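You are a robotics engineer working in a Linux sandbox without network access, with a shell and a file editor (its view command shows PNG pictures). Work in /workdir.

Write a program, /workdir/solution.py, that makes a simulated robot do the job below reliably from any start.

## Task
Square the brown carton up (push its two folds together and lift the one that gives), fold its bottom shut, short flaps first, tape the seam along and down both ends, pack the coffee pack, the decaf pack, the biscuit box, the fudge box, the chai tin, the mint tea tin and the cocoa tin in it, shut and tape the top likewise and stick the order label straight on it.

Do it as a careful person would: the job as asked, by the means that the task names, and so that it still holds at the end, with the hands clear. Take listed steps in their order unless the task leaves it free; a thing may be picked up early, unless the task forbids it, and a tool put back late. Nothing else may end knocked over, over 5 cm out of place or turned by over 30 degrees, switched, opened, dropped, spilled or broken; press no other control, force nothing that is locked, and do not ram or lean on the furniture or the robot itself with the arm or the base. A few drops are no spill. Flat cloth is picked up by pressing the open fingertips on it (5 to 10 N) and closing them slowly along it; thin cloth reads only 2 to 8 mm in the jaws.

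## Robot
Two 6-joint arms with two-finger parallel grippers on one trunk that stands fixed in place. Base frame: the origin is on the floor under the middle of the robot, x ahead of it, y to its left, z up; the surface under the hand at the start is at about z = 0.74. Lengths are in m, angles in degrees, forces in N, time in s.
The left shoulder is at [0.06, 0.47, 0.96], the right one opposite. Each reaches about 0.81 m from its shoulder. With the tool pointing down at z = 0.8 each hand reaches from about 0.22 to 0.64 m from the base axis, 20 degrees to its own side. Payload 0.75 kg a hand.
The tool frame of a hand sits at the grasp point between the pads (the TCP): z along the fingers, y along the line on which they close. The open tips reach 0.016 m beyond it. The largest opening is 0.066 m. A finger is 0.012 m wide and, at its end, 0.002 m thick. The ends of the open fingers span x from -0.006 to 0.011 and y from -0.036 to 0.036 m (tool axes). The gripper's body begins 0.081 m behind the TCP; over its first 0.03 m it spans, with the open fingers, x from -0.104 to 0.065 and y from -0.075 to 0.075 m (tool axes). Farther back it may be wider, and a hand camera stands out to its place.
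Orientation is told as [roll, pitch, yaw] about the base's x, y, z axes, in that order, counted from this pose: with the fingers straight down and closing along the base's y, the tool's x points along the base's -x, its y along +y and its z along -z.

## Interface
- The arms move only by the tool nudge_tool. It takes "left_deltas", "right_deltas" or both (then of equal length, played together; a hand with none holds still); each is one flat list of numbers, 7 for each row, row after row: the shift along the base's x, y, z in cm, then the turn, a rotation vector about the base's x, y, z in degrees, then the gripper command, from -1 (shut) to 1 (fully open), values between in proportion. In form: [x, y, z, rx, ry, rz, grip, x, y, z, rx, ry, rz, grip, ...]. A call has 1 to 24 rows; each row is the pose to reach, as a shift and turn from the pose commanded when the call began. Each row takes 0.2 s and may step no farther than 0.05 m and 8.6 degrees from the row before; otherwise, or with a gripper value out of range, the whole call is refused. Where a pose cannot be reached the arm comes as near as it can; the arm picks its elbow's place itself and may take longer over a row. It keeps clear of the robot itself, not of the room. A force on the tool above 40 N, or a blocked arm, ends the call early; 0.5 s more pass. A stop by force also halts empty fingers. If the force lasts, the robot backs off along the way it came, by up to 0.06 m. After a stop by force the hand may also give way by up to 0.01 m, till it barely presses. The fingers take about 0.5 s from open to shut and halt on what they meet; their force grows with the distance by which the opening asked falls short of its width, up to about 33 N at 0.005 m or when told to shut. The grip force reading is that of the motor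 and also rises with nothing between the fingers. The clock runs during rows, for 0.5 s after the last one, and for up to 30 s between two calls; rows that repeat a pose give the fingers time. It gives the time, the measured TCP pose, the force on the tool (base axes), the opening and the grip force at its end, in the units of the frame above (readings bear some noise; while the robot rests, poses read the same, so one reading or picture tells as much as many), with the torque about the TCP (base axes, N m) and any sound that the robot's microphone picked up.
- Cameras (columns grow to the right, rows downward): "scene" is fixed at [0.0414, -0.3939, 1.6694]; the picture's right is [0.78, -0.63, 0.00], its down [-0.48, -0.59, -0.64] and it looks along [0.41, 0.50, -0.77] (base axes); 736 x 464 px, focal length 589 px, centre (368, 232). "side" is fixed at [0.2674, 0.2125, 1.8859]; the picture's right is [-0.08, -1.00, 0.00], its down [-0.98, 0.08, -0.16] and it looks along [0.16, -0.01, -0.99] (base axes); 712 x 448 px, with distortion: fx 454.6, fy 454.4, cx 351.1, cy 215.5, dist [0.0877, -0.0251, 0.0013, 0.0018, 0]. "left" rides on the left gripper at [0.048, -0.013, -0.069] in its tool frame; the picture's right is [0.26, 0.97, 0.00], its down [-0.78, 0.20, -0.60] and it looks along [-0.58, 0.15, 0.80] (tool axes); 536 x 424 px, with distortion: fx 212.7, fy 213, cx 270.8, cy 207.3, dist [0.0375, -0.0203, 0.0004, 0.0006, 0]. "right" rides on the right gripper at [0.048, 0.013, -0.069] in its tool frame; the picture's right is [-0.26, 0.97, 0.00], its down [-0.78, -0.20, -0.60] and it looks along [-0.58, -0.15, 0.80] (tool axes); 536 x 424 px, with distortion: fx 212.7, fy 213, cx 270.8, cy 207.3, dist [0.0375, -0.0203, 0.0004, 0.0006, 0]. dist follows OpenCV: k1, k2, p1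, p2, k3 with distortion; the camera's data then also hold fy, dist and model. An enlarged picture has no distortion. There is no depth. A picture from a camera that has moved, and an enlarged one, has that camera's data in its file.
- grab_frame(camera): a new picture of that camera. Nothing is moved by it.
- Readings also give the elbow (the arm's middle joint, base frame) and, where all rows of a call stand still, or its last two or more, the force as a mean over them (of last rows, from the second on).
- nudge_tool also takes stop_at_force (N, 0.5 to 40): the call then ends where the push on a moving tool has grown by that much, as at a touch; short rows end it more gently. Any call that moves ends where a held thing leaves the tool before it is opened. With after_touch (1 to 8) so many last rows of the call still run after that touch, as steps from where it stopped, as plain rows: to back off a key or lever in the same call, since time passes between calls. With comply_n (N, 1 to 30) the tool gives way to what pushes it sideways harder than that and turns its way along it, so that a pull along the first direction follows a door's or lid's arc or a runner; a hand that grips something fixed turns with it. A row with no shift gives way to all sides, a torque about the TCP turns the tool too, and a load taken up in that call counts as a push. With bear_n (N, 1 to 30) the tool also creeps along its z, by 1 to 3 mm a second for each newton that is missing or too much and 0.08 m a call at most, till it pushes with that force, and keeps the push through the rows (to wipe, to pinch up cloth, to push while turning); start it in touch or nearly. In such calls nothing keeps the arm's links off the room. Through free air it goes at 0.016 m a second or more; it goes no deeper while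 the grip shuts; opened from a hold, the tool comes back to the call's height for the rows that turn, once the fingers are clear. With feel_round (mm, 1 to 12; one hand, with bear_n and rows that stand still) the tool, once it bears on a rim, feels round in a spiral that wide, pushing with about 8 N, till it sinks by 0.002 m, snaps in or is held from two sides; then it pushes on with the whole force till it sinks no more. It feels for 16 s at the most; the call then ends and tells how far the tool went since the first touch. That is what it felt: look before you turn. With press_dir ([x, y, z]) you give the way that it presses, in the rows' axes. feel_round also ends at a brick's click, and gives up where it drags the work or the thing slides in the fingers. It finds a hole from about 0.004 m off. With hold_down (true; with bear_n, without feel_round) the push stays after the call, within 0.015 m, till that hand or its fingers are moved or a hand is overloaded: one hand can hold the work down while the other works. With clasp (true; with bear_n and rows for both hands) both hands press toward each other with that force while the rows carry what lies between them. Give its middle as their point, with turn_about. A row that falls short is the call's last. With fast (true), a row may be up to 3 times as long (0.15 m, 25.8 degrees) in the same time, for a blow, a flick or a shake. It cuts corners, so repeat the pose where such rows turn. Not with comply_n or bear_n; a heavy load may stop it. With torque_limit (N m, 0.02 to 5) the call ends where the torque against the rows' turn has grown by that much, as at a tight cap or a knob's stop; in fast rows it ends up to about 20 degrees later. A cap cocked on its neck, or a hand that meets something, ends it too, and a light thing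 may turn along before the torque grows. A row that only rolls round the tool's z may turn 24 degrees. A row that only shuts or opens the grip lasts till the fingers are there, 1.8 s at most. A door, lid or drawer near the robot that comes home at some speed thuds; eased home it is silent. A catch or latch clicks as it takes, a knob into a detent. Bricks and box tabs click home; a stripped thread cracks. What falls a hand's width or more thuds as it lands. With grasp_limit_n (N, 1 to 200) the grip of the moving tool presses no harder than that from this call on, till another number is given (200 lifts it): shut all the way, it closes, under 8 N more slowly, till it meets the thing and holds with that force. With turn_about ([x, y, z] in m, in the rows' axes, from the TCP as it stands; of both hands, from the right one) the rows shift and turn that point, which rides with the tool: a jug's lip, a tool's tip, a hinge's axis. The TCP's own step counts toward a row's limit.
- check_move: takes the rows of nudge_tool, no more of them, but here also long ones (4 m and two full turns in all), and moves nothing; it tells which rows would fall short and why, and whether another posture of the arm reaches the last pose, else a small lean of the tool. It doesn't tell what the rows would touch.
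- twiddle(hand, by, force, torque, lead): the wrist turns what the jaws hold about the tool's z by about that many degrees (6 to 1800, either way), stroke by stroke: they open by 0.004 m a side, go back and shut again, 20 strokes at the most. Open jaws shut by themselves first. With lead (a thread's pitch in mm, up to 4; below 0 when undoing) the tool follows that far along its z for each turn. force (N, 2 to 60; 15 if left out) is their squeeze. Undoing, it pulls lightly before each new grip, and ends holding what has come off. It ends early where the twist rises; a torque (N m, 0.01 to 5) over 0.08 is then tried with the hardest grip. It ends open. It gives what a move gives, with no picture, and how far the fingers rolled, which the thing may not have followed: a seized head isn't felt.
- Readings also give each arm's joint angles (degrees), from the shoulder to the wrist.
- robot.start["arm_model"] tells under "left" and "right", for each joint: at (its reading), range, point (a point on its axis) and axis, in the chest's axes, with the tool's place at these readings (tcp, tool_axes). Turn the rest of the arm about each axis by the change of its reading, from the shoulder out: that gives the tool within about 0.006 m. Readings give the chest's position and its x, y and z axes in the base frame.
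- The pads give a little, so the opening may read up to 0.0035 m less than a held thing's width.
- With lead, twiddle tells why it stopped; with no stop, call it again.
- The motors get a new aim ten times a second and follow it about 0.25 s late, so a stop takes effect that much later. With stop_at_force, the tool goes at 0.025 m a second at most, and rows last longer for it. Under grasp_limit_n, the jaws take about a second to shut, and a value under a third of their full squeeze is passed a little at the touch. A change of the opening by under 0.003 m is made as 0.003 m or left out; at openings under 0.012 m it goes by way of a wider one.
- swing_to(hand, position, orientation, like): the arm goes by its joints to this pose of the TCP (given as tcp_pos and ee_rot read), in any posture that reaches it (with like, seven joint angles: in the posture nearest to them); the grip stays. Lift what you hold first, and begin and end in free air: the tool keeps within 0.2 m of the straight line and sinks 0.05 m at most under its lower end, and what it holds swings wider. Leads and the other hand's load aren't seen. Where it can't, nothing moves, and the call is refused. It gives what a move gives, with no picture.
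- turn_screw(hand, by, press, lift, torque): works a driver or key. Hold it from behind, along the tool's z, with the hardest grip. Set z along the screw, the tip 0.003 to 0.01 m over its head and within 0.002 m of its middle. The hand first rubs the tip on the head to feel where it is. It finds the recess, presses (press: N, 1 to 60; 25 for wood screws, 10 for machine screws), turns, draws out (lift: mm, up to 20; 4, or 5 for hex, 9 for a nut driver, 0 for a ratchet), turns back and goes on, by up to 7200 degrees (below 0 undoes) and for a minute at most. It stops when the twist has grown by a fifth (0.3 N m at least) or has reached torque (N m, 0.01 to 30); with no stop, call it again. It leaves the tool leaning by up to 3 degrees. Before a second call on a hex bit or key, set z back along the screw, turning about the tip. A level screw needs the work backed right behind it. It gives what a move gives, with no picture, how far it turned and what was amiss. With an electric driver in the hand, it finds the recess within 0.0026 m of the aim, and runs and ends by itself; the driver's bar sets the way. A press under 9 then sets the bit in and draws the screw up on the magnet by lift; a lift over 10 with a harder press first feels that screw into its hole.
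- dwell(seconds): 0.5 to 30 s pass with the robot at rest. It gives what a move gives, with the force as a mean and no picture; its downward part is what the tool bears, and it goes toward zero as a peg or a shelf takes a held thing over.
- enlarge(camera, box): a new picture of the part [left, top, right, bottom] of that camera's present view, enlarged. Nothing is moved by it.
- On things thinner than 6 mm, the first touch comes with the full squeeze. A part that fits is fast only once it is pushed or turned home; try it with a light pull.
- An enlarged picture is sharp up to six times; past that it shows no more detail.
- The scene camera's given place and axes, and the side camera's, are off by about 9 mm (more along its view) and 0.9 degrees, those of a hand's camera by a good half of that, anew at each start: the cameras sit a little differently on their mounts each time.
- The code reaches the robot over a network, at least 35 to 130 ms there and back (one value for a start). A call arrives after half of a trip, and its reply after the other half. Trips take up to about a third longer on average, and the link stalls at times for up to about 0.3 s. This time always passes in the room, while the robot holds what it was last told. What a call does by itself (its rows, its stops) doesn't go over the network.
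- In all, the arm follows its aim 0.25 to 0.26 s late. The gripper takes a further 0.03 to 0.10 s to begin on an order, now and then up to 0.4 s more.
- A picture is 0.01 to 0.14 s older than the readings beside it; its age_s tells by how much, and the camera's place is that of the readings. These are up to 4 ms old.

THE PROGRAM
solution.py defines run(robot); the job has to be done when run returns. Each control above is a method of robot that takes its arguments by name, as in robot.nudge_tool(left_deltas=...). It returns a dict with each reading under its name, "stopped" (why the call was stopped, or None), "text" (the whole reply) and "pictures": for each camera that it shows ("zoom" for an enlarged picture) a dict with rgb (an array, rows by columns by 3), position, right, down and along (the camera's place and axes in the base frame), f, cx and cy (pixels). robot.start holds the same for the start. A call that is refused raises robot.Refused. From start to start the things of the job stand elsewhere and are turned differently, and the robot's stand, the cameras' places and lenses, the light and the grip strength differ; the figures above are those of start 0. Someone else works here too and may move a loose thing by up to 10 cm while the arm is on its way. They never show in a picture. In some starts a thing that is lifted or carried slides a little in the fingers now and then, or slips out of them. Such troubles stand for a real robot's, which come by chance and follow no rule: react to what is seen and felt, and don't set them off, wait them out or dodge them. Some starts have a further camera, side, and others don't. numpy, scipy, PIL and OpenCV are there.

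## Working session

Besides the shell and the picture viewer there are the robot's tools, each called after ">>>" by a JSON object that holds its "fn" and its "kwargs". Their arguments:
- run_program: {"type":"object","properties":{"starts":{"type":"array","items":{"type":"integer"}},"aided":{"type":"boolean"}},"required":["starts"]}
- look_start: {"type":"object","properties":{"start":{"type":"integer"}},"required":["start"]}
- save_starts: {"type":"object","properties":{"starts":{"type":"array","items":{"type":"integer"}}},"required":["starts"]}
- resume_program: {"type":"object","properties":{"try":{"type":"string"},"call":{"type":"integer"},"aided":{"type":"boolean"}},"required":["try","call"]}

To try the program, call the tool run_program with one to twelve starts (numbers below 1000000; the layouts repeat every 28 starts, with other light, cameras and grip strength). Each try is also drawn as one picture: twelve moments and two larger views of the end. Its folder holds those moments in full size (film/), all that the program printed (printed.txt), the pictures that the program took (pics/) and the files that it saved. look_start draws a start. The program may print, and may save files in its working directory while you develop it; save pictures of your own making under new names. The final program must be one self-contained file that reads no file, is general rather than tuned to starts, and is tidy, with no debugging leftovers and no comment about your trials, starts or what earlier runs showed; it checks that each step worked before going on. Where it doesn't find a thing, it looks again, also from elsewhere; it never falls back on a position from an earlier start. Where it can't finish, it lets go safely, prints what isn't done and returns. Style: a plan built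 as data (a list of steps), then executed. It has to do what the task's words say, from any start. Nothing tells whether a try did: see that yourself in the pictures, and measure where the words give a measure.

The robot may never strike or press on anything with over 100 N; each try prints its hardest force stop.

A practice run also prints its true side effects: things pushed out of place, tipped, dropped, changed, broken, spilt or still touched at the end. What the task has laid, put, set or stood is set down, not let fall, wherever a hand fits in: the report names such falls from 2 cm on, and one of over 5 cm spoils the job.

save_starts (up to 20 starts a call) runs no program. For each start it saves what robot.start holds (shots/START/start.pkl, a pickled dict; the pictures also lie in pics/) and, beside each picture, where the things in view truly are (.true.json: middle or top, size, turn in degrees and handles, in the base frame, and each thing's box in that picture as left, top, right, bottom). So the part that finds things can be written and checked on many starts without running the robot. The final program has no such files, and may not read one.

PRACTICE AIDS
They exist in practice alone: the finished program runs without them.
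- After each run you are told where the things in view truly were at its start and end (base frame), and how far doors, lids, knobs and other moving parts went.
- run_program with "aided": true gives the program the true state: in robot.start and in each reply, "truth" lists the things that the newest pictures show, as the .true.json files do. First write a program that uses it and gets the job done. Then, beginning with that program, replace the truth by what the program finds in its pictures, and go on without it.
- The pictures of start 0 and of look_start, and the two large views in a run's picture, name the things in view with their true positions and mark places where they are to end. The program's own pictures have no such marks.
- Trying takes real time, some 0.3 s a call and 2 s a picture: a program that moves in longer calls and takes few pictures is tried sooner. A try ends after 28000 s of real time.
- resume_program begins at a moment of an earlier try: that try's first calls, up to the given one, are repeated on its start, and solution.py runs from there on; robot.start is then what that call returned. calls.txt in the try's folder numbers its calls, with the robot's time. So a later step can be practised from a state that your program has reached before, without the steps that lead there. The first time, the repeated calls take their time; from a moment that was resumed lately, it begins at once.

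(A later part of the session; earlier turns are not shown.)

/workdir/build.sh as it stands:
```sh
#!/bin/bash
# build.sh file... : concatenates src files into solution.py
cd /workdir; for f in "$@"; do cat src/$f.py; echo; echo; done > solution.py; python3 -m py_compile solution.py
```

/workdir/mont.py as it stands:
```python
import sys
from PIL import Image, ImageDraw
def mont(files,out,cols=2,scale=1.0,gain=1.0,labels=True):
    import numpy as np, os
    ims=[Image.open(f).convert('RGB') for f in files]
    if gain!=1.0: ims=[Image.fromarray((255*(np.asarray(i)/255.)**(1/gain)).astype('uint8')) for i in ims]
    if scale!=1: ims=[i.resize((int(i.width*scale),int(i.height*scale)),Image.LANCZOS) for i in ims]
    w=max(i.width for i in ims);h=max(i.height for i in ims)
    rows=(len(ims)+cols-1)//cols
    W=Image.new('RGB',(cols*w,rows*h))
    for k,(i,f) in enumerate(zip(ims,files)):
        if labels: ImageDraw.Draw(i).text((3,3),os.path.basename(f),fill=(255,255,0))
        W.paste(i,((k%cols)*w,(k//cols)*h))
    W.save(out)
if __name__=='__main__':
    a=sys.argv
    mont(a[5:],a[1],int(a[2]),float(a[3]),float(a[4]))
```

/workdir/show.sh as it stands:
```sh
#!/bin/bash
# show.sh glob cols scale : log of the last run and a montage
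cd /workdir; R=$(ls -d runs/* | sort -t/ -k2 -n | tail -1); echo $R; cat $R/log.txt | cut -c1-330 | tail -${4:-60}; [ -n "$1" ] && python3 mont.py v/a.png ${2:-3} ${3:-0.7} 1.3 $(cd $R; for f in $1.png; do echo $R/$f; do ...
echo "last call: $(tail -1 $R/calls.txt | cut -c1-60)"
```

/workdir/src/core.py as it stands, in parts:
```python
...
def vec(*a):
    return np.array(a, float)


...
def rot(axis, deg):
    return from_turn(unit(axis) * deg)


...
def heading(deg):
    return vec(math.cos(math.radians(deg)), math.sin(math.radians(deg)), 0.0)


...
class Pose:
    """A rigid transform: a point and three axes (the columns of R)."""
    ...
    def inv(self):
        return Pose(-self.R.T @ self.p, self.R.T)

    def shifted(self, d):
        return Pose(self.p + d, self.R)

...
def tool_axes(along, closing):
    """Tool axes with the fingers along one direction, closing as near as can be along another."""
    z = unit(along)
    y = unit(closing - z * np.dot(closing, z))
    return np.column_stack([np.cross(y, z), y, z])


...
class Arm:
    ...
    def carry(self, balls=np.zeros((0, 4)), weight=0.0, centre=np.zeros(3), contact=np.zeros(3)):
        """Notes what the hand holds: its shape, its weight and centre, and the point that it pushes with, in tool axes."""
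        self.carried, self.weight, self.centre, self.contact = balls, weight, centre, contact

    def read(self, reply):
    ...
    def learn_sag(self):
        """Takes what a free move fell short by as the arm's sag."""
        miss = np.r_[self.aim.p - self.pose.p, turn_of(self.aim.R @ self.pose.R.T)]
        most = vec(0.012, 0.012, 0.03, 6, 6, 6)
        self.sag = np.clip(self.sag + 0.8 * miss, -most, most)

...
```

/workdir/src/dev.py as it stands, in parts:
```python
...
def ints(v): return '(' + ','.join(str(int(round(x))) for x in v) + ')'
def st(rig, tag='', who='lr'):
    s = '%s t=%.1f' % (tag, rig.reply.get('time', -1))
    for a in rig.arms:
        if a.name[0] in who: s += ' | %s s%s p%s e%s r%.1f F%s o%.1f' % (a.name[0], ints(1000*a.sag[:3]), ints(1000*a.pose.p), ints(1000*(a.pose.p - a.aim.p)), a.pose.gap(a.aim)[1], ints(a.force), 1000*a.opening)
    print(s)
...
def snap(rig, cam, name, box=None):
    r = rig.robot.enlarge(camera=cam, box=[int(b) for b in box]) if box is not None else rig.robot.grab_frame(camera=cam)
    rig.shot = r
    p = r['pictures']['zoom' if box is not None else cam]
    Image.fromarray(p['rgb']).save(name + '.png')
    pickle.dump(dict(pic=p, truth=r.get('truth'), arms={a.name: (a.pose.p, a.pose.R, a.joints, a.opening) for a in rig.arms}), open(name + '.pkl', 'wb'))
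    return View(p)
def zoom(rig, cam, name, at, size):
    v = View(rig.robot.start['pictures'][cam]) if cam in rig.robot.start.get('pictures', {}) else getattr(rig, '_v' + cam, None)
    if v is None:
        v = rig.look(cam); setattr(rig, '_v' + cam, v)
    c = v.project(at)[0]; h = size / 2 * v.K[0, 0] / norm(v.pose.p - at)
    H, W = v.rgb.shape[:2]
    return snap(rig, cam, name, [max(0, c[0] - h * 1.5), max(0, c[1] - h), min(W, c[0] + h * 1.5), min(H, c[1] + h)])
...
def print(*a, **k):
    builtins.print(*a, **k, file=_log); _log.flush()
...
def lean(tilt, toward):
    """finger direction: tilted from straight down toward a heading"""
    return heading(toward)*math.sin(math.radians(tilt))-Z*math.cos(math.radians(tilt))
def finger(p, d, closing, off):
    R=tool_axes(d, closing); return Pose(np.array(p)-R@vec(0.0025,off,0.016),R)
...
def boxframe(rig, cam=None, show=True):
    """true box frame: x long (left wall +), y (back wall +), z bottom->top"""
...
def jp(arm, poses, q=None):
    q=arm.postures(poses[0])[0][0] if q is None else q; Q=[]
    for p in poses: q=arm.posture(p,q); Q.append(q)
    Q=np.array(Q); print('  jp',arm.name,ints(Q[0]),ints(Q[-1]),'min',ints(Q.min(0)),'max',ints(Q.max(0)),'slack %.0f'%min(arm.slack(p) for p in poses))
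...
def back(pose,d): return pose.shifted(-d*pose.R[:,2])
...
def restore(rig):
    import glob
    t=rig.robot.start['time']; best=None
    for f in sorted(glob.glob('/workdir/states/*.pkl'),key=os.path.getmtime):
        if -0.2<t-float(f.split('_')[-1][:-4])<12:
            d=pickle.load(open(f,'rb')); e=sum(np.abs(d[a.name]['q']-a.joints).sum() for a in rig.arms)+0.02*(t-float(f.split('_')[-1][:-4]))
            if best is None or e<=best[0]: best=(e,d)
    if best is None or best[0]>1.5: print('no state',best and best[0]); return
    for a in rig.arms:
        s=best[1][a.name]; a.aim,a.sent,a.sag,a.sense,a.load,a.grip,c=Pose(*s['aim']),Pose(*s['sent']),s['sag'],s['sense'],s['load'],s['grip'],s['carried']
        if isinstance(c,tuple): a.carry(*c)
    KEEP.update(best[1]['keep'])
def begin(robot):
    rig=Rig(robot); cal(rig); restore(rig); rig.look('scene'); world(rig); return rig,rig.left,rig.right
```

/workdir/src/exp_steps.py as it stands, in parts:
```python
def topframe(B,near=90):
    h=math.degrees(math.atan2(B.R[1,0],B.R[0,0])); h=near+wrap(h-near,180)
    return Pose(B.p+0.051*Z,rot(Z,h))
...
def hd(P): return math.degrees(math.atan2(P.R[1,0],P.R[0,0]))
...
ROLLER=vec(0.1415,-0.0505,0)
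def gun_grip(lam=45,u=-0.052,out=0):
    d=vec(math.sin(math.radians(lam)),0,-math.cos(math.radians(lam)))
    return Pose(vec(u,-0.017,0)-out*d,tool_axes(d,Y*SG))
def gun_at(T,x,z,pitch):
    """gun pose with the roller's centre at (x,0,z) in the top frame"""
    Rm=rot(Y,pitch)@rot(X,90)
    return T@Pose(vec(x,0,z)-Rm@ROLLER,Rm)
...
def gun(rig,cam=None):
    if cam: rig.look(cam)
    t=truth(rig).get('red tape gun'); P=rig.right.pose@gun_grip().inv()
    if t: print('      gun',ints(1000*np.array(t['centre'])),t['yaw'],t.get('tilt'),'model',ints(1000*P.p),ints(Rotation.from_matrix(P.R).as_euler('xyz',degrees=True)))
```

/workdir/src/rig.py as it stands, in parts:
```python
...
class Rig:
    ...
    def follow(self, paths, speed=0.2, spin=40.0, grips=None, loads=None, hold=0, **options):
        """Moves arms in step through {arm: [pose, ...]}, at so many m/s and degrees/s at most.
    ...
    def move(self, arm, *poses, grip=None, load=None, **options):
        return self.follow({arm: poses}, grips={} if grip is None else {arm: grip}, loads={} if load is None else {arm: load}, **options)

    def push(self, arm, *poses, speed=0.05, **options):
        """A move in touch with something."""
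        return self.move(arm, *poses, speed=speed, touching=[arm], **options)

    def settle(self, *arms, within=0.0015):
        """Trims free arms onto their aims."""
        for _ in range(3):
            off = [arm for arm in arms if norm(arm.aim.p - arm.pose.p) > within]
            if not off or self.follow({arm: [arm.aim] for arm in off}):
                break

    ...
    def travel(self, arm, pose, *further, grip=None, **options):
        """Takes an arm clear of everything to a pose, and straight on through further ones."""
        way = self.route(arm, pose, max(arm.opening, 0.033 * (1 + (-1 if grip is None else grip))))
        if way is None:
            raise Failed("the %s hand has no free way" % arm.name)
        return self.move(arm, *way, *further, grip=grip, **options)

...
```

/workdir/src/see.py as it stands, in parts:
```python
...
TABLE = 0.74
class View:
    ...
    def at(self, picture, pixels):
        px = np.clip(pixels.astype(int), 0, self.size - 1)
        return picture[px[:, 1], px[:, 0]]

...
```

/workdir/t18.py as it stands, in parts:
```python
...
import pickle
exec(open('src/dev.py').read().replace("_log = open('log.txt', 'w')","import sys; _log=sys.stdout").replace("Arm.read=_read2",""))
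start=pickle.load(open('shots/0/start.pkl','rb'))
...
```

```bash
cd /workdir; ./show.sh 'a?' 3 0.8 70
```

```text
runs/081_start4
W t=191.3 | r s(-5,-2,8) p(534,-99,1076) e(1,-1,-1) r0.4 F(8,5,-1) o21.7
near t=192.3 | r s(-5,-2,8) p(540,-99,1082) e(-2,0,6) r0.6 F(-10,-5,-8) o21.7
     roller (142,1,-44) push (-8,-8,-2) left e (-2,3,0)
touch t=194.0 | r s(-5,-2,8) p(530,-94,1074) e(-6,4,3) r1.8 F(17,4,1) o21.8
     roller (130,4,-52) push (15,9,6) left e (-2,4,0)
  >> t=195.6 heard: rip
up t=195.6 | r s(-5,-2,8) p(507,-81,1104) e(-10,12,-7) r3.2 F(12,3,-6) o22.1
     roller (124,8,-19) push (10,6,0) left e (-2,4,0)
over t=197.5 | r s(-5,-2,8) p(471,-78,1132) e(-1,2,1) r0.3 F(10,7,-1) o21.7
     roller (116,3,15) push (8,9,5) left e (-2,4,0)
  >> t=198.9 heard: rip
corner t=198.9 | r s(-5,-2,8) p(460,-78,1127) e(-3,0,0) r1.6 F(8,6,4) o21.7
     roller (114,-3,13) push (6,8,10) left e (-2,4,0)
    B(419,-65,876) hd164.6 up(0,0,-100) phi89.1 res0.5 backB=90 frontB=90 leftB=94
  >> t=201.2 heard: rip
top 0.08 N9.0 t=201.2 | r s(-5,-2,8) p(415,-65,1119) e(-1,0,-1) r1.9 F(6,6,4) o21.7
     roller (84,-2,13) push (4,7,9) left e (-2,4,0)
  >> t=202.9 heard: rip
top 0.04 N8.9 t=202.9 | r s(-5,-2,8) p(361,-52,1111) e(-1,-2,-2) r1.3 F(4,6,2) o21.7
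     roller (42,-4,12) push (2,7,8) left e (-2,4,0)
  >> t=209.5 heard: rip
top 0.00 N9.7 t=209.5 | r s(-5,-2,8) p(311,-37,1104) e(-2,-1,-1) r0.8 F(4,7,1) o21.7
     roller (0,-3,12) push (2,8,7) left e (-3,0,1)
  >> t=211.2 heard: rip
top -0.04 N11.0 t=211.2 | r s(-5,-2,8) p(259,-25,1094) e(-5,-3,-3) r1.5 F(1,0,2) o21.7
     roller (-41,-6,12) push (1,0,8) left e (-3,0,1)
  >> t=212.8 heard: rip
top -0.08 N11.8 t=212.8 | r s(-5,-2,8) p(211,-12,1084) e(-4,-3,-4) r2.3 F(1,-7,0) o21.7
     roller (-79,-7,11) push (3,-6,5) left e (-3,0,1)
  >> t=214.3 heard: rip
top -0.12 N14.0 t=214.3 | r s(-5,-2,8) p(170,-1,1075) e(-4,-3,-6) r2.5 F(2,-6,1) o21.7
     roller (-114,-7,10) push (4,-6,7) left e (-3,0,1)
end t=214.3 | r s(-5,-2,8) p(170,-1,1075) e(-4,-3,-6) r2.5 F(2,-6,1) o21.7
     roller (-114,-7,10) push (4,-6,7) left e (-3,0,1)
    B(419,-66,876) hd164.7 up(0,0,-100) phi89.1 res0.3 backB=90 frontB=90 leftB=93 rightB=92
off t=216.7 | r s(-5,-2,8) p(137,12,1060) e(-3,0,9) r2.0 F(0,1,-1) o21.7
     roller (-141,3,4) push (0,1,4) left e (-3,0,1)
    B(419,-66,876) hd164.7 up(0,0,-100) phi89.1 res0.3 backB=90 frontB=90 leftB=93 rightB=92
wall t=218.6 | r s(-5,-2,8) p(172,2,1058) e(29,-8,10) r5.2 F(0,-2,-2) o21.7
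     roller (-97,-8,12) push (1,-1,3) left e (-11,-5,1)
  >> t=220.0 heard: rip
down t=220.0 | r s(-5,-2,8) p(171,4,1024) e(28,-7,23) r9.5 F(-1,1,7) o23.0
     roller (-88,-3,-6) push (-1,1,13) left e (-11,-4,0)
    B(419,-66,876) hd164.7 up(0,0,-100) phi89.1 res0.3 backB=90 frontB=90 leftB=93 rightB=92
cut 38 t=221.7 | r s(-5,-2,8) p(188,-1,1046) e(26,-7,25) r9.7 F(-2,-1,3) o23.1
     roller (-86,-1,-5) push (-1,-2,8) left e (-12,-4,0)
cut 44 t=222.7 | r s(-5,-2,8) p(204,-6,1063) e(27,-7,29) r9.8 F(-2,0,4) o23.1
     roller (-82,1,-4) push (-1,-1,9) left e (-12,-4,0)
  >> t=223.8 heard: rip
cut 50 t=223.8 | r s(-5,-2,8) p(221,-11,1077) e(27,-7,32) r10.5 F(-1,-1,5) o23.1
     roller (-78,2,-2) push (-1,-2,11) left e (-12,-4,0)
cut 56 t=224.8 | r s(-5,-2,8) p(238,-17,1091) e(27,-9,36) r10.8 F(-2,-1,7) o23.1
     roller (-76,3,-1) push (-2,-1,13) left e (-12,-4,0)
cut 62 t=225.9 | r s(-5,-2,8) p(256,-23,1103) e(26,-9,41) r11.2 F(-3,-2,9) o23.3
     roller (-74,5,1) push (-2,-2,15) left e (-12,-4,0)
last call: 148 226.0 s enlarge
```

View /workdir/v/a.png

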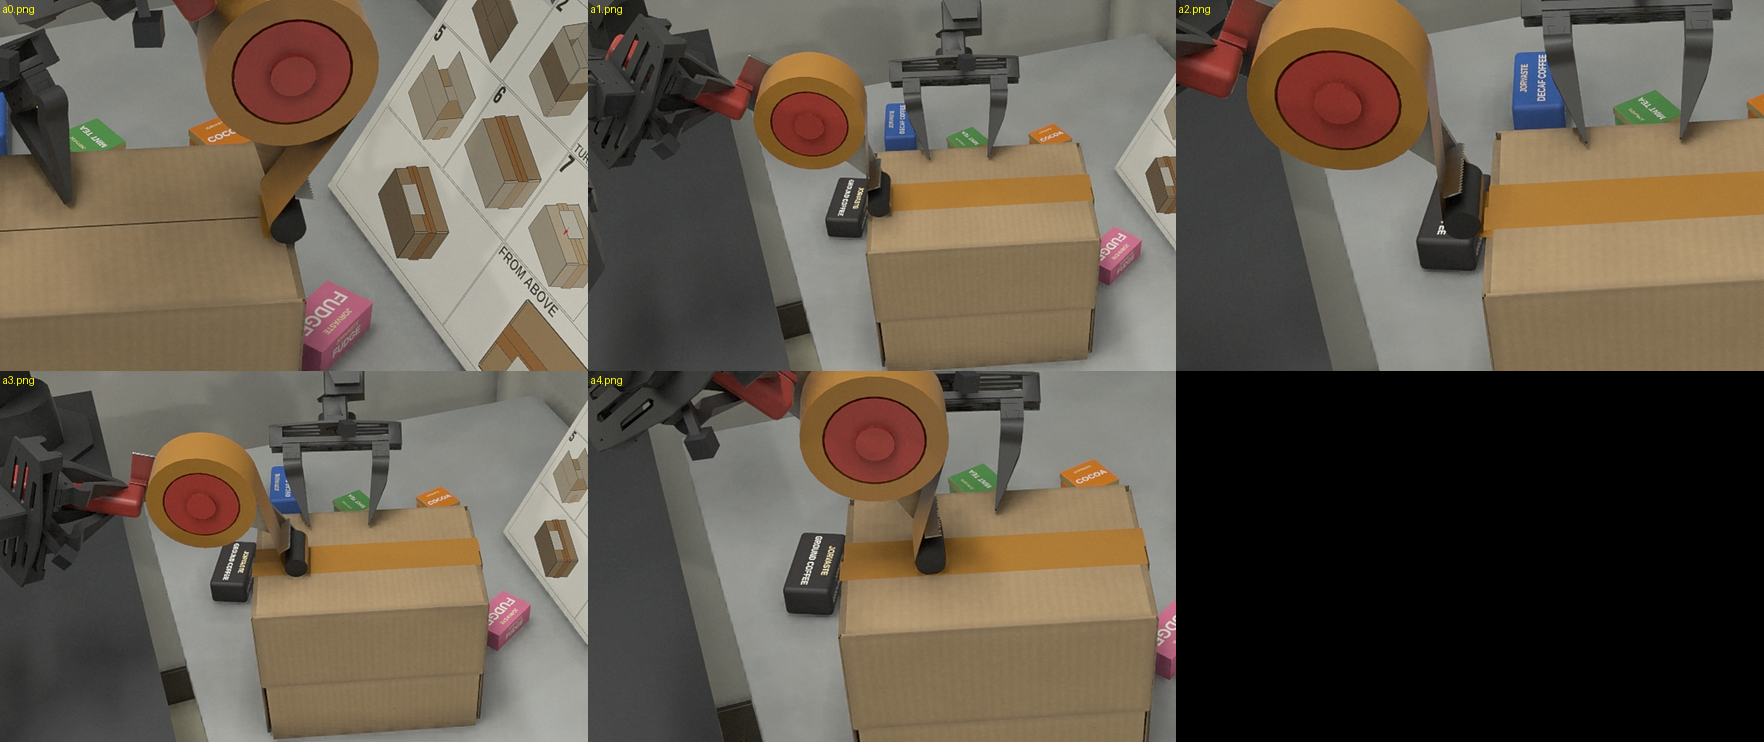

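```bash
cd /workdir; tail -16 runs/081_start4/calls.txt | cut -c1-50; cat > src/exp.py <<'EOF'
START=4
def experiment(robot):
    rig,L,R=begin(robot); T=Pose(*KEEP['T']); g=gun_grip(); at=lambda x,z,p: gun_at(T,x,z,p)@g
    Tx=T.R[:,0]; h=hd(T); N=8; W=5.5
    def info(tag,name=None,size=0.25):
        st(rig,tag,'r'); P=R.pose@g.inv()@ROLLER; print('     roller',ints(1000*(T.inv()@P)),'push',ints(T.R.T@(R.force+W*Z)),'left e',ints(1000*(L.pose.p-L.aim.p)))
        if name: zoom(rig,'scene',name,P+0.01*Z,size); boxframe(rig)
    def roll(way,speed=0.06,D=16,**o):
        f=[T.R@vec(fx,0,fz) for *_,fx,fz in way]
        rig.follow({R:[at(*w[:3]) for w in way],L:[L.aim]},loads={R:f,L:[-D*Z-0.3*(m@Tx)*Tx for m in f]},touching=rig.arms,speed=speed,spin=25,**o)
    R.learn_sag(); rig.move(R,at(-0.143,-0.012,30)); info('off'); rig.settle(R,within=0.003); info('off')
    roll([(-0.1355,-0.012,30,N,0)],hold=1); info('wall','a0')
    roll([(-0.1355,-0.055,30,N,0)]); info('down','a1')
    for p in (38,44,50,56,62): roll([(-0.1355,-0.055,p,N,0)]); info('cut %d'%p)
    zoom(rig,'scene','a2',T@vec(-0.1,0,0),0.3)
    rig.move(R,at(-0.17,-0.055,62)); info('away','a3')
EOF
./build.sh core see calib rig dev exp_steps exp
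```

```text
133 209.5 s nudge_tool
134 211.2 s nudge_tool
135 212.8 s nudge_tool
136 214.3 s nudge_tool
137 214.4 s enlarge
138 216.7 s nudge_tool
139 216.9 s enlarge
140 218.6 s nudge_tool
141 220.0 s nudge_tool
142 220.2 s enlarge
143 221.7 s nudge_tool
144 222.7 s nudge_tool
145 223.8 s nudge_tool
146 224.8 s nudge_tool
147 225.9 s nudge_tool
148 226.0 s enlarge
```

>>> {"fn": "resume_program", "kwargs": {"try": "081_start4", "call": 139, "aided": true}}

```text
start 4: the program ran to its end; ended at 229 s after 15 calls; force stops 0; side effects: tp carton back bottom is still touched; tp gun is still touched; picture: runs/082_start4/film.png
truly, at the start (base frame, m): brown carton middle [0.4, -0.085, 0.742], turned -90.0 degrees; coffee pack middle [0.304, 0.172, 0.757], turned -114.0 degrees; brown carton inside top [0.355, -0.085, 0.828], turned -90.0 degrees; decaf pack middle [0.42, 0.333, 0.757], turned 74.0 degrees; biscuit box middle [0.461, 0.151, 0.755], turned 24.0 degrees; fudge box middle [0.603, -0.041, 0.754], turned -148.0 degrees; chai tin middle [0.575, 0.096, 0.758], turned 164.0 degrees; mint tea tin middle [0.5, 0.245, 0.758], turned 106.0 degrees; cocoa tin middle [0.618, 0.211, 0.758], turned 14.0 degrees; order label middle [0.645, -0.47, 0.815], turned -90.0 degrees; brown carton left bottom flap middle [0.31, -0.05, 0.749], turned to 0.0 degrees (shut 90.0, open 0.0); brown carton front bottom flap middle [0.306, -0.085, 0.742], turned to 0.0 degrees (shut 90.0, open 0.0); brown carton left wall middle [0.4, -0.05, 0.749], turned to 2.0 degrees (shut 90.0, open 0.0); brown carton back bottom flap middle [0.306, -0.255, 0.752], turned to 0.0 degrees (shut 90.0, open 0.0); brown carton back wall middle [0.4, -0.255, 0.752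], turned to 178.0 degrees (shut 90.0, open 0.0); brown carton left top flap middle [0.49, -0.05, 0.749], turned to 0.0 degrees (shut 90.0, open 0.0)
truly, at the end (base frame, m): brown carton middle [0.395, -0.15, 0.876], turned -15.0 degrees; coffee pack middle [0.304, 0.172, 0.757], turned -114.0 degrees; brown carton inside top [0.417, -0.067, 0.921], turned -15.0 degrees; decaf pack middle [0.42, 0.333, 0.757], turned 74.0 degrees; biscuit box middle [0.461, 0.151, 0.755], turned 24.0 degrees; fudge box middle [0.603, -0.041, 0.754], turned -148.0 degrees; chai tin middle [0.575, 0.096, 0.758], turned 164.0 degrees; mint tea tin middle [0.5, 0.245, 0.758], turned 106.0 degrees; cocoa tin middle [0.618, 0.211, 0.758], turned 14.0 degrees; order label middle [0.645, -0.47, 0.815], turned -90.0 degrees; brown carton back bottom flap middle [0.431, -0.025, 0.927], turned to 90.4 degrees (shut 90.0, open 0.0); brown carton back wall middle [0.443, 0.016, 0.876], turned to 90.9 degrees (shut 90.0, open 0.0); red tape gun middle [0.231, -0.013, 1.016], turned -16.0 degrees; brown carton left bottom flap middle [0.343, -0.047, 0.921], turned to 93.3 degrees (shut 90.0, open 0.0); brown carton front bottom flap middle [0.406, -0.109, 0.927], turned to 90.4 degrees (shut 90.0, open 0.0); brown carton right bottom flap middle [0.495, -0.087, 0.921], turned to 92.5 degrees (shut 90.0, open 0.0)
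truly, parts that move: brown carton left bottom flap turns from 90 (shut) to 0 (open) degrees: 0 at the start, 0 to 93.7 on the way, 93.3 at the end; brown carton front bottom flap turns from 90 (shut) to 0 (open) degrees: 0 at the start, 0 to 90.4 on the way, 90.4 at the end; brown carton left wall turns from 90 (shut) to 0 (open) degrees: 2 at the start, 2 to 89.1 on the way, 89.1 at the end; brown carton back bottom flap turns from 90 (shut) to 0 (open) degrees: 0 at the start, 0 to 90.4 on the way, 90.4 at the end; brown carton back wall turns from 90 (shut) to 0 (open) degrees: 178 at the start, 90.9 to 178 on the way, 90.9 at the end; brown carton left top flap turns from 90 (shut) to 0 (open) degrees: 0 at the start, 0 to 0 on the way, 0 at the end; brown carton right bottom flap turns from 90 (shut) to 0 (open) degrees: 92.5 at the start, 92.5 to 92.5 on the way, 92.5 at the end
```

```bash
cd /workdir; ./show.sh 'a?' 2 0.9 70
```

```text
runs/082_start4
off t=218.0 | r s(-2,-2,0) p(135,12,1046) e(-1,0,1) r0.5 F(-1,1,-2) o21.7
     roller (-143,0,-10) push (-1,1,4) left e (-3,0,1)
off t=218.0 | r s(-2,-2,0) p(135,12,1046) e(-1,0,1) r0.5 F(-1,1,-2) o21.7
     roller (-143,0,-10) push (-1,1,4) left e (-3,0,1)
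  >> t=219.4 heard: rip
wall t=219.4 | r s(-2,-2,0) p(143,11,1045) e(0,0,1) r0.9 F(-8,8,-4) o21.7
     roller (-134,2,-10) push (-10,6,2) left e (-7,-3,0)
    B(419,-66,876) hd164.7 up(0,0,-100) phi89.1 res0.3 backB=90 frontB=90 leftB=93 rightB=92
  >> t=221.5 heard: rip
down t=221.5 | r s(-2,-2,0) p(145,10,1005) e(2,-1,4) r0.9 F(-7,2,1) o21.8
     roller (-133,0,-50) push (-7,0,7) left e (-7,-3,0)
    B(419,-66,876) hd164.7 up(0,0,-100) phi89.1 res0.3 backB=90 frontB=90 leftB=93 rightB=92
cut 38 t=223.1 | r s(-2,-2,0) p(165,4,1022) e(4,-1,1) r1.2 F(-7,5,-6) o21.8
     roller (-131,-1,-53) push (-8,3,0) left e (-7,-3,0)
cut 44 t=224.2 | r s(-2,-2,0) p(187,-2,1031) e(11,-3,-3) r2.2 F(-5,4,-8) o22.6
     roller (-124,-4,-57) push (-6,3,-2) left e (-8,-3,0)
  >> t=225.2 heard: snap
cut 50 t=225.2 | r s(-2,-2,0) p(200,-4,1047) e(7,-1,2) r1.4 F(-7,3,-6) o22.6
     roller (-126,-1,-52) push (-7,1,-1) left e (-8,-3,0)
cut 56 t=226.2 | r s(-2,-2,0) p(215,-9,1059) e(4,-1,4) r1.3 F(-7,2,-4) o22.6
     roller (-129,-1,-49) push (-7,0,1) left e (-8,-3,0)
cut 62 t=227.3 | r s(-2,-2,0) p(231,-14,1069) e(1,-1,7) r1.1 F(-7,4,-2) o22.6
     roller (-134,0,-48) push (-8,2,3) left e (-8,-3,0)
away t=228.9 | r s(-1,-1,0) p(196,-5,1062) e(-1,-1,0) r1.0 F(-1,-6,-4) o22.6
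     roller (-170,-5,-55) push (0,-6,1) left e (-8,-2,0)
    B(419,-67,876) hd164.8 up(0,0,-100) phi89.1 res0.4 backB=90 frontB=90 leftB=93 rightB=92
last call: 154 229.0 s enlarge
```

View /workdir/v/a.png

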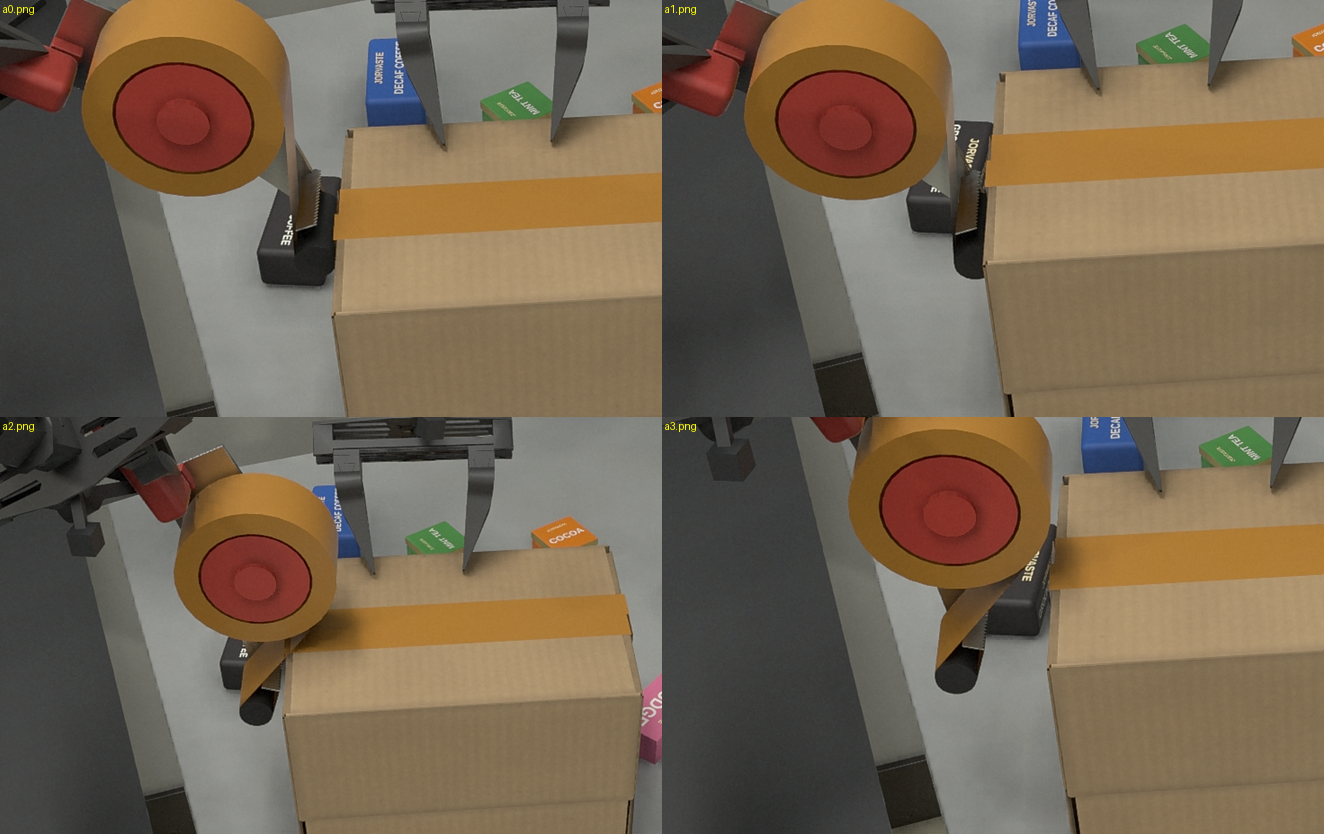

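```bash
cd /workdir; cp src/exp.py src/exp_tape2.py; cat >> src/exp_steps.py <<'EOF'
def put_gun(rig,G):
    L,R=rig.arms; g=gun_grip()
    rig.travel(R,(G@g).shifted(0.06*Z),speed=0.15,spin=30); rig.move(R,(G@g).shifted(0.012*Z)); rig.settle(R); st(rig,'above','r')
    rig.push(R,G@g,load=-5*Z); st(rig,'down','r'); R.carry(); R.load=np.zeros(3)
    rig.push(R,R.aim,grip=0.6,hold=2); rig.move(R,R.aim.shifted(0.07*Z)); gun(rig,'right'); st(rig,'up','r')
EOF
cat > src/exp.py <<'EOF'
START=4
def experiment(robot):
    rig,L,R=begin(robot); T=Pose(*KEEP['T'])
    rig.move(L,L.aim.shifted(0.02*Z),back(L.aim,0.1).shifted(0.05*Z))
    B=boxframe(rig,'scene'); rig.box=(B.shifted(-0.043*Z),(0.25,0.18,0.19)); rig.known.pop('red tape gun',None)
    G=Pose(vec(0.414,-0.526,0.769),rot(Z,10)); put_gun(rig,G); rig.known['red tape gun']=(G,(0.307,0.125,0.06))
    T=topframe(B,0); h=hd(T)
    rig.travel(R,Pose(T@vec(0.0,-0.22,0.0),tool_axes(lean(55,h+90),heading(h))),grip=-1); snap(rig,'right','a0')
    rig.travel(L,Pose(T@vec(0.0,0.22,0.0),tool_axes(lean(55,h-90),-heading(h))),grip=-1); snap(rig,'left','a1')
    zoom(rig,'scene','a2',B.p,0.5); zoom(rig,'side','a3',B.p,0.5); boxframe(rig,'scene')
EOF
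./build.sh core see calib rig dev exp_steps exp
```

```text
(no output)
```

>>> {"fn": "resume_program", "kwargs": {"try": "082_start4", "call": 154, "aided": true}}

```text
start 4: the program ran to its end; ended at 262 s after 23 calls; force stops 0; side effects: none; picture: runs/083_start4/film.png
truly, at the start (base frame, m): brown carton middle [0.4, -0.085, 0.742], turned -90.0 degrees; coffee pack middle [0.304, 0.172, 0.757], turned -114.0 degrees; brown carton inside top [0.355, -0.085, 0.828], turned -90.0 degrees; decaf pack middle [0.42, 0.333, 0.757], turned 74.0 degrees; biscuit box middle [0.461, 0.151, 0.755], turned 24.0 degrees; fudge box middle [0.603, -0.041, 0.754], turned -148.0 degrees; chai tin middle [0.575, 0.096, 0.758], turned 164.0 degrees; mint tea tin middle [0.5, 0.245, 0.758], turned 106.0 degrees; cocoa tin middle [0.618, 0.211, 0.758], turned 14.0 degrees; order label middle [0.645, -0.47, 0.815], turned -90.0 degrees; brown carton left bottom flap middle [0.31, -0.05, 0.749], turned to 0.0 degrees (shut 90.0, open 0.0); brown carton front bottom flap middle [0.306, -0.085, 0.742], turned to 0.0 degrees (shut 90.0, open 0.0); brown carton left wall middle [0.4, -0.05, 0.749], turned to 2.0 degrees (shut 90.0, open 0.0); brown carton back bottom flap middle [0.306, -0.255, 0.752], turned to 0.0 degrees (shut 90.0, open 0.0); brown carton back wall middle [0.4, -0.255, 0.752], turned to 178.0 degrees (shut 90.0, open 0.0); brown carton left top flap middle [0.49, -0.05, 0.749], turned to 0.0 degrees (shut 90.0, open 0.0)
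truly, at the end (base frame, m): brown carton middle [0.395, -0.149, 0.876], turned -15.0 degrees; coffee pack middle [0.304, 0.172, 0.757], turned -114.0 degrees; brown carton inside top [0.418, -0.066, 0.921], turned -15.0 degrees; decaf pack middle [0.42, 0.333, 0.757], turned 74.0 degrees; biscuit box middle [0.461, 0.151, 0.755], turned 24.0 degrees; fudge box middle [0.603, -0.041, 0.754], turned -148.0 degrees; chai tin middle [0.575, 0.096, 0.758], turned 164.0 degrees; mint tea tin middle [0.5, 0.245, 0.758], turned 106.0 degrees; cocoa tin middle [0.618, 0.211, 0.758], turned 14.0 degrees; order label middle [0.645, -0.47, 0.815], turned -90.0 degrees; brown carton back wall middle [0.443, 0.017, 0.876], turned to 90.9 degrees (shut 90.0, open 0.0); brown carton back bottom flap middle [0.432, -0.024, 0.927], turned to 90.4 degrees (shut 90.0, open 0.0); brown carton front bottom flap middle [0.406, -0.108, 0.927], turned to 90.4 degrees (shut 90.0, open 0.0); brown carton front top flap middle [0.395, -0.149, 0.783], turned to 0.4 degrees (shut 90.0, open 0.0); brown carton back top flap middle [0.443, 0.016, 0.783], turned to 1.6 degrees (shut 90.0, open 0.0); brown carton left bottom flap middle [0.343, -0.046, 0.921], turned to 93.2 degrees (shut 90.0, open 0.0)
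truly, parts that move: brown carton left bottom flap turns from 90 (shut) to 0 (open) degrees: 0 at the start, 0 to 93.3 on the way, 93.2 at the end; brown carton front bottom flap turns from 90 (shut) to 0 (open) degrees: 0 at the start, 0 to 90.4 on the way, 90.4 at the end; brown carton left wall turns from 90 (shut) to 0 (open) degrees: 2 at the start, 2 to 89.1 on the way, 89.1 at the end; brown carton back bottom flap turns from 90 (shut) to 0 (open) degrees: 0 at the start, 0 to 90.4 on the way, 90.4 at the end; brown carton back wall turns from 90 (shut) to 0 (open) degrees: 178 at the start, 90.9 to 178 on the way, 90.9 at the end; brown carton left top flap turns from 90 (shut) to 0 (open) degrees: 0 at the start, 0 to 0 on the way, 0 at the end; brown carton right bottom flap turns from 90 (shut) to 0 (open) degrees: 92.5 at the start, 92.5 to 92.5 on the way, 92.5 at the end; brown carton front top flap turns from 90 (shut) to 0 (open) degrees: 0.4 at the start, 0.4 to 0.4 on the way, 0.4 at the end
```

```bash
cd /workdir; ./show.sh 'a?' 2 0.9 70
```

```text
runs/083_start4
    B(419,-66,876) hd164.7 up(0,0,-100) phi89.1 res0.4 backB=90 leftB=93 rightB=92
above t=252.3 | r s(-2,-4,-6) p(365,-551,780) e(-1,0,-1) r0.3 F(3,-1,0) o21.7
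down t=253.4 | r s(-2,-4,-6) p(363,-552,768) e(-3,0,-1) r0.9 F(-6,2,14) o21.7
      gun (414,-526,769) 9.0 0 model (413,-530,837) (1,1,9)
up t=255.6 | r s(0,-2,-4) p(364,-555,837) e(-2,-3,-2) r1.6 F(1,-2,-3) o52.6
    B(419,-66,876) hd164.8 up(0,0,-100) phi89.1 res0.7 backB=90 backT=2 frontB=90 frontT=0 leftB=93
last call: 177 261.7 s grab_frame
```

View /workdir/v/a.png

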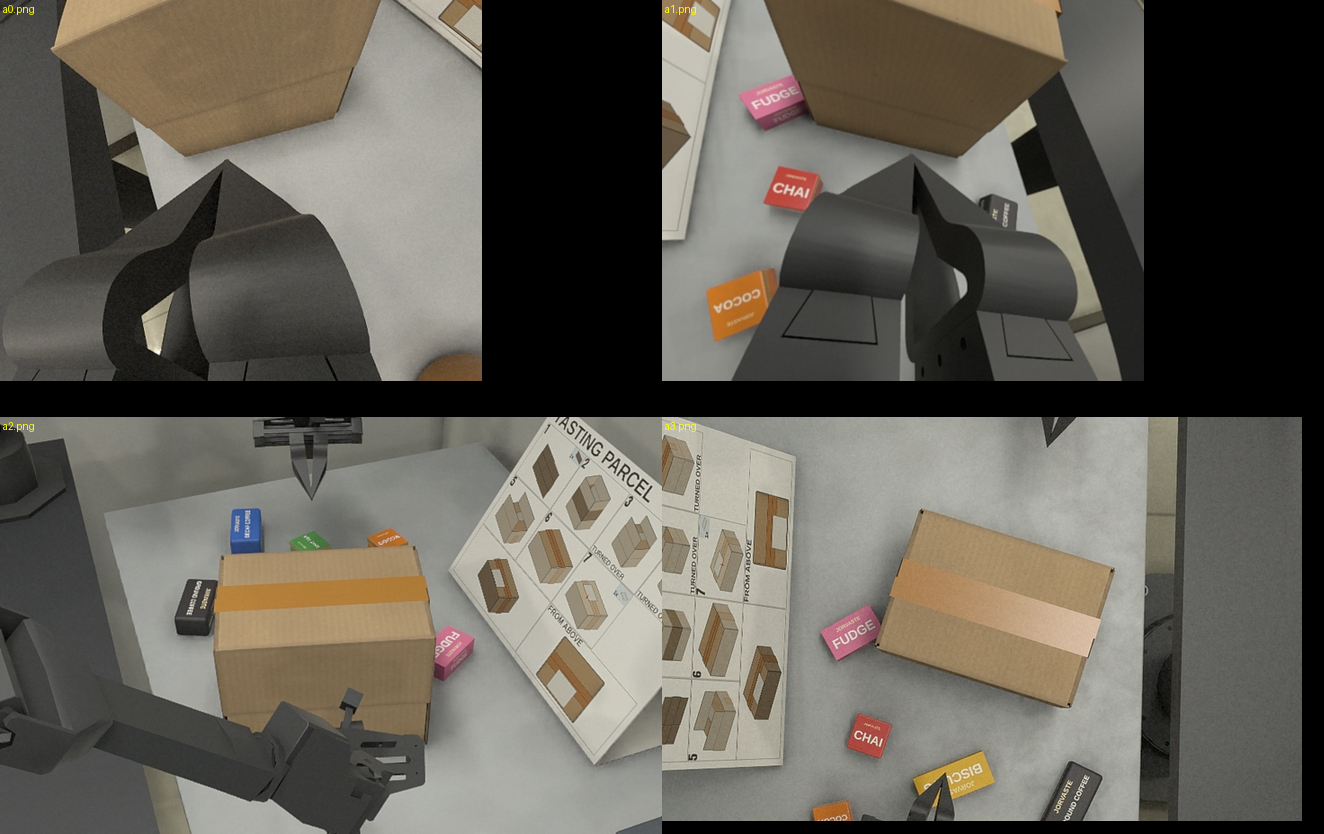

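```bash
cd /workdir; cat >> src/exp_steps.py <<'EOF'
def flip(rig,B,N=5,a=0.045,b=-0.08):
    L,R=rig.arms; T=topframe(B,0).shifted(-0.051*Z); h=hd(T); Ty=T.R[:,1]
    def hand(arm,x,z,out=0):
        s=arm.side; p=T@vec(x,s*(0.0885+out),0); p[2]=TABLE+z
        return finger(p,lean(50,h-90*s),-s*heading(h),0)
    z0=0.137+b
    for arm in rig.arms: print(np.round(hand(arm,a,z0).R[:,0],2)); jp(arm,[hand(arm,*w) for w in ((a,z0),(a,0.24),(a-0.1,0.14))])
    for arm in rig.arms: rig.travel(arm,hand(arm,a,z0+0.02,0.04),hand(arm,a,z0,0.012),grip=-1)
    rig.settle(L,R)
    def go(*way,N=N,speed=0.08,**o):
        rig.follow({arm:[hand(arm,*w) for w in way] for arm in rig.arms},loads={arm:-arm.side*N*Ty for arm in rig.arms},touching=rig.arms,speed=speed,**o); st(rig,str(way[-1]))
        B=boxframe(rig,'scene'); print('      theta %.0f'%math.degrees(math.atan2(B.R[:,2]@heading(h),-B.R[2,2])))
    go((a,z0),hold=1); zoom(rig,'scene','a0',B.p,0.5)
    go((a,0.12)); zoom(rig,'scene','a1',B.p,0.5)
    go((a,0.19)); zoom(rig,'scene','a2',B.p,0.5)
    go((a,0.24)); zoom(rig,'scene','a3',B.p,0.5)
EOF
cat > src/exp.py <<'EOF'
START=4
def experiment(robot):
    rig,L,R=begin(robot)
    B=boxframe(rig,'scene'); rig.box=(B.shifted(-0.043*Z),(0.25,0.18,0.19))
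    flip(rig,B)
EOF
./build.sh core see calib rig dev exp_steps exp
```

```text
(no output)
```

>>> {"fn": "resume_program", "kwargs": {"try": "083_start4", "call": 177, "aided": true}}

```text
start 4: the program ran to its end; ended at 277 s after 19 calls; force stops 0; side effects: tp carton back bottom is still touched; tp carton front bottom is still touched; picture: runs/084_start4/film.png
truly, at the start (base frame, m): brown carton middle [0.4, -0.085, 0.742], turned -90.0 degrees; coffee pack middle [0.304, 0.172, 0.757], turned -114.0 degrees; brown carton inside top [0.355, -0.085, 0.828], turned -90.0 degrees; decaf pack middle [0.42, 0.333, 0.757], turned 74.0 degrees; biscuit box middle [0.461, 0.151, 0.755], turned 24.0 degrees; fudge box middle [0.603, -0.041, 0.754], turned -148.0 degrees; chai tin middle [0.575, 0.096, 0.758], turned 164.0 degrees; mint tea tin middle [0.5, 0.245, 0.758], turned 106.0 degrees; cocoa tin middle [0.618, 0.211, 0.758], turned 14.0 degrees; order label middle [0.645, -0.47, 0.815], turned -90.0 degrees; brown carton left bottom flap middle [0.31, -0.05, 0.749], turned to 0.0 degrees (shut 90.0, open 0.0); brown carton front bottom flap middle [0.306, -0.085, 0.742], turned to 0.0 degrees (shut 90.0, open 0.0); brown carton left wall middle [0.4, -0.05, 0.749], turned to 2.0 degrees (shut 90.0, open 0.0); brown carton back bottom flap middle [0.306, -0.255, 0.752], turned to 0.0 degrees (shut 90.0, open 0.0); brown carton back wall middle [0.4, -0.255, 0.752], turned to 178.0 degrees (shut 90.0, open 0.0); brown carton left top flap middle [0.49, -0.05, 0.749], turned to 0.0 degrees (shut 90.0, open 0.0)
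truly, at the end (base frame, m): brown carton middle [0.221, -0.109, 0.86], turned 179.0 degrees; coffee pack middle [0.304, 0.172, 0.757], turned -114.0 degrees; decaf pack middle [0.42, 0.333, 0.757], turned 74.0 degrees; biscuit box middle [0.461, 0.151, 0.755], turned 24.0 degrees; fudge box middle [0.603, -0.041, 0.754], turned -148.0 degrees; chai tin middle [0.575, 0.096, 0.758], turned 164.0 degrees; mint tea tin middle [0.5, 0.245, 0.758], turned 106.0 degrees; cocoa tin middle [0.618, 0.211, 0.758], turned 14.0 degrees; order label middle [0.645, -0.47, 0.815], turned -90.0 degrees; brown carton front top flap middle [0.287, -0.108, 0.927], turned to 1.3 degrees (shut 90.0, open 0.0); brown carton left top flap middle [0.37, -0.024, 0.839], turned to 1.0 degrees (shut 90.0, open 0.0); brown carton back top flap middle [0.287, 0.064, 0.927], turned to 1.3 degrees (shut 90.0, open 0.0); brown carton right top flap middle [0.198, -0.021, 1.01], turned to 0.2 degrees (shut 90.0, open 0.0); brown carton left wall middle [0.307, -0.024, 0.774], turned to 89.1 degrees (shut 90.0, open 0.0); brown carton back wall middle [0.221, 0.065, 0.86], turned to 90.9 degrees (shut 90.0, open 0.0); brown carton front bottom flap middle [0.186, -0.066, 0.824], turned to 90.4 degrees (shut 90.0, open 0.0)
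truly, parts that move: brown carton left bottom flap turns from 90 (shut) to 0 (open) degrees: 0 at the start, 0 to 93.3 on the way, 92.1 at the end; brown carton front bottom flap turns from 90 (shut) to 0 (open) degrees: 0 at the start, 0 to 90.4 on the way, 90.4 at the end; brown carton left wall turns from 90 (shut) to 0 (open) degrees: 2 at the start, 2 to 89.1 on the way, 89.1 at the end; brown carton back bottom flap turns from 90 (shut) to 0 (open) degrees: 0 at the start, 0 to 90.4 on the way, 90.4 at the end; brown carton back wall turns from 90 (shut) to 0 (open) degrees: 178 at the start, 90.9 to 178 on the way, 90.9 at the end; brown carton left top flap turns from 90 (shut) to 0 (open) degrees: 0 at the start, 0 to 1 on the way, 1 at the end; brown carton right bottom flap turns from 90 (shut) to 0 (open) degrees: 92.5 at the start, 92.5 to 92.5 on the way, 92.5 at the end; brown carton front top flap turns from 90 (shut) to 0 (open) degrees: 0.4 at the start, 0.4 to 6.5 on the way, 1.3 at the end
```

```bash
cd /workdir; ./show.sh 'a?' 2 0.9 70
```

```text
runs/084_start4
no state 1.7260000000000022
    B(419,-66,876) hd164.8 up(0,0,-100) phi89.1 res0.7 backB=90 backT=2 frontB=90 frontT=0 leftB=93
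[-0.17 -0.62  0.77]
  jp left (34,59,57,54,60,85) (38,33,90,59,53,80) min (34,33,45,46,53,80) max (38,59,90,59,75,106) slack 6
[0.17 0.62 0.77]
  jp right (22,31,117,98,38,42) (35,9,132,98,30,54) min (22,7,109,61,30,42) max (35,31,132,98,45,89) slack 21
(0.045, 0.05700000000000001) t=270.2 | l s(6,-1,18) p(492,23,808) e(3,2,3) r0.7 F(-4,8,2) o0.0 | r s(1,1,-3) p(438,-178,804) e(2,-2,-2) r0.5 F(-7,-8,3) o0.0
    B(399,-62,890) hd165.8 up(12,-3,-99) phi89.1 res0.7 backB=90 backT=5 frontT=6 rightT=0
      theta 7
(0.045, 0.12) t=272.1 | l s(6,-1,18) p(479,8,866) e(-10,-13,-2) r1.1 F(1,-1,-5) o0.0 | r s(1,1,-3) p(432,-168,867) e(-3,9,-1) r1.3 F(0,0,-4) o0.0
    B(313,-40,921) hd165.5 up(72,-20,-67) phi89.1 res0.7 backT=4 frontT=4 leftT=0 rightT=0
      theta 48
(0.045, 0.19) t=274.2 | l s(6,-1,18) p(476,0,940) e(-13,-21,2) r2.2 F(1,-1,-3) o0.0 | r s(1,1,-3) p(431,-165,936) e(-5,11,-2) r1.4 F(0,1,-4) o0.0
    B(221,-22,860) hd-1.1 up(70,0,71) phi89.1 res0.6 backT=1 frontT=1 leftB=92 leftT=1 rightT=0
      theta 136
(0.045, 0.24) t=276.4 | l s(6,-1,18) p(477,-1,997) e(-12,-22,8) r2.3 F(-4,3,-4) o0.0 | r s(1,1,-3) p(432,-165,988) e(-3,12,-1) r1.4 F(0,2,-4) o0.0
    B(221,-22,860) hd-1.1 up(71,0,71) phi89.1 res0.8 backT=1 frontB=90 frontT=1 leftT=1 rightT=0
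      theta 136
last call: 196 276.7 s enlarge
```

View /workdir/v/a.png

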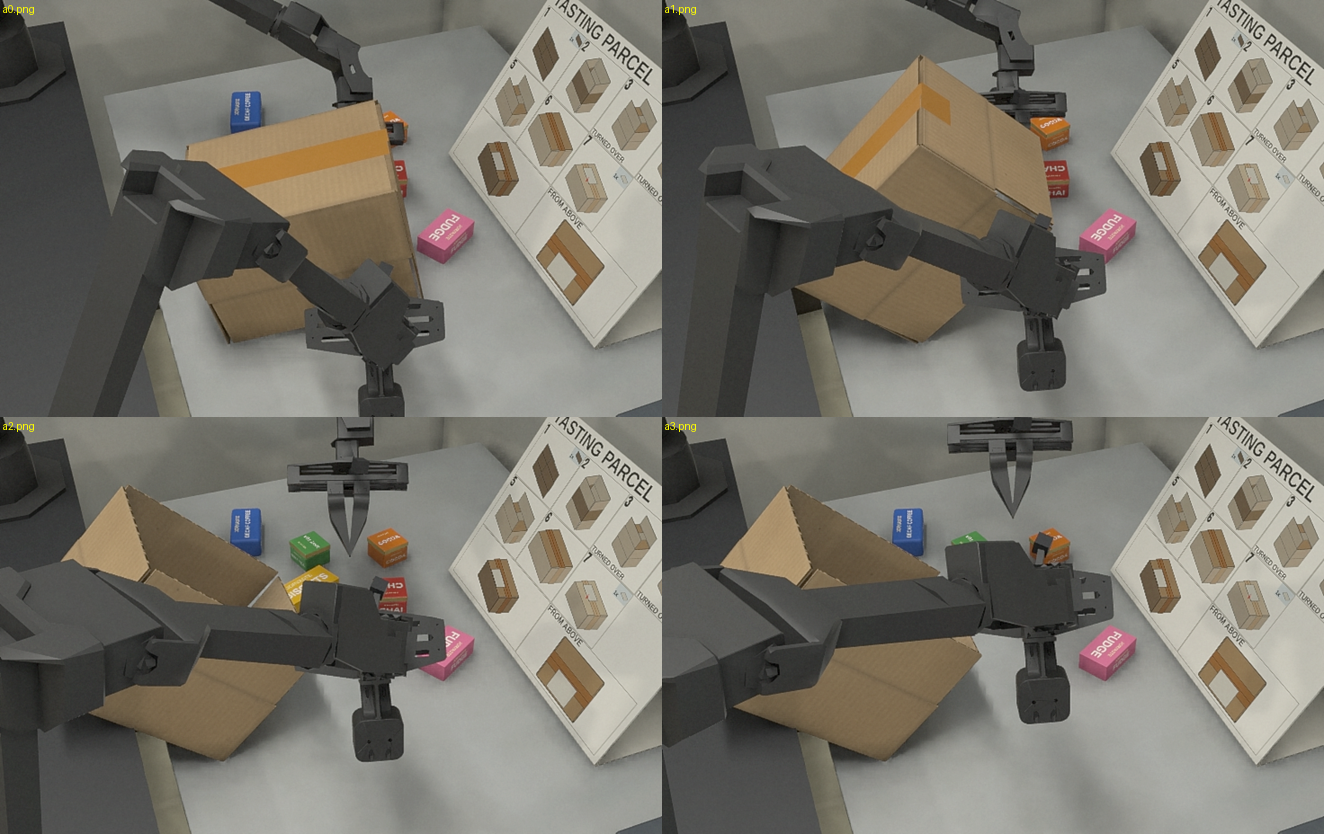

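```bash
cd /workdir; python3 - <<'EOF'
s=open('src/exp_steps.py').read()
s=s[:s.index("    go((a,z0),hold=1)")]+'''    go((a,z0),hold=1); zoom(rig,'scene','a0',B.p,0.5)
    go((a,0.14)); zoom(rig,'scene','a1',B.p,0.5)
    go((a,0.17)); zoom(rig,'scene','a2',B.p,0.5)
    go((a,0.20)); go((a,0.20),hold=5); zoom(rig,'scene','a3',B.p,0.5)
'''
s=s.replace("def flip(rig,B,N=5,a=0.045,b=-0.08)","def flip(rig,B,N=8,a=0.022,b=-0.036)")
open('src/exp_steps.py','w').write(s)
s=open('src/dev.py').read()
s=s.replace("best[0]>1.5","best[0]>3")
open('src/dev.py','w').write(s)
EOF
./build.sh core see calib rig dev exp_steps exp
```

```text
(no output)
```

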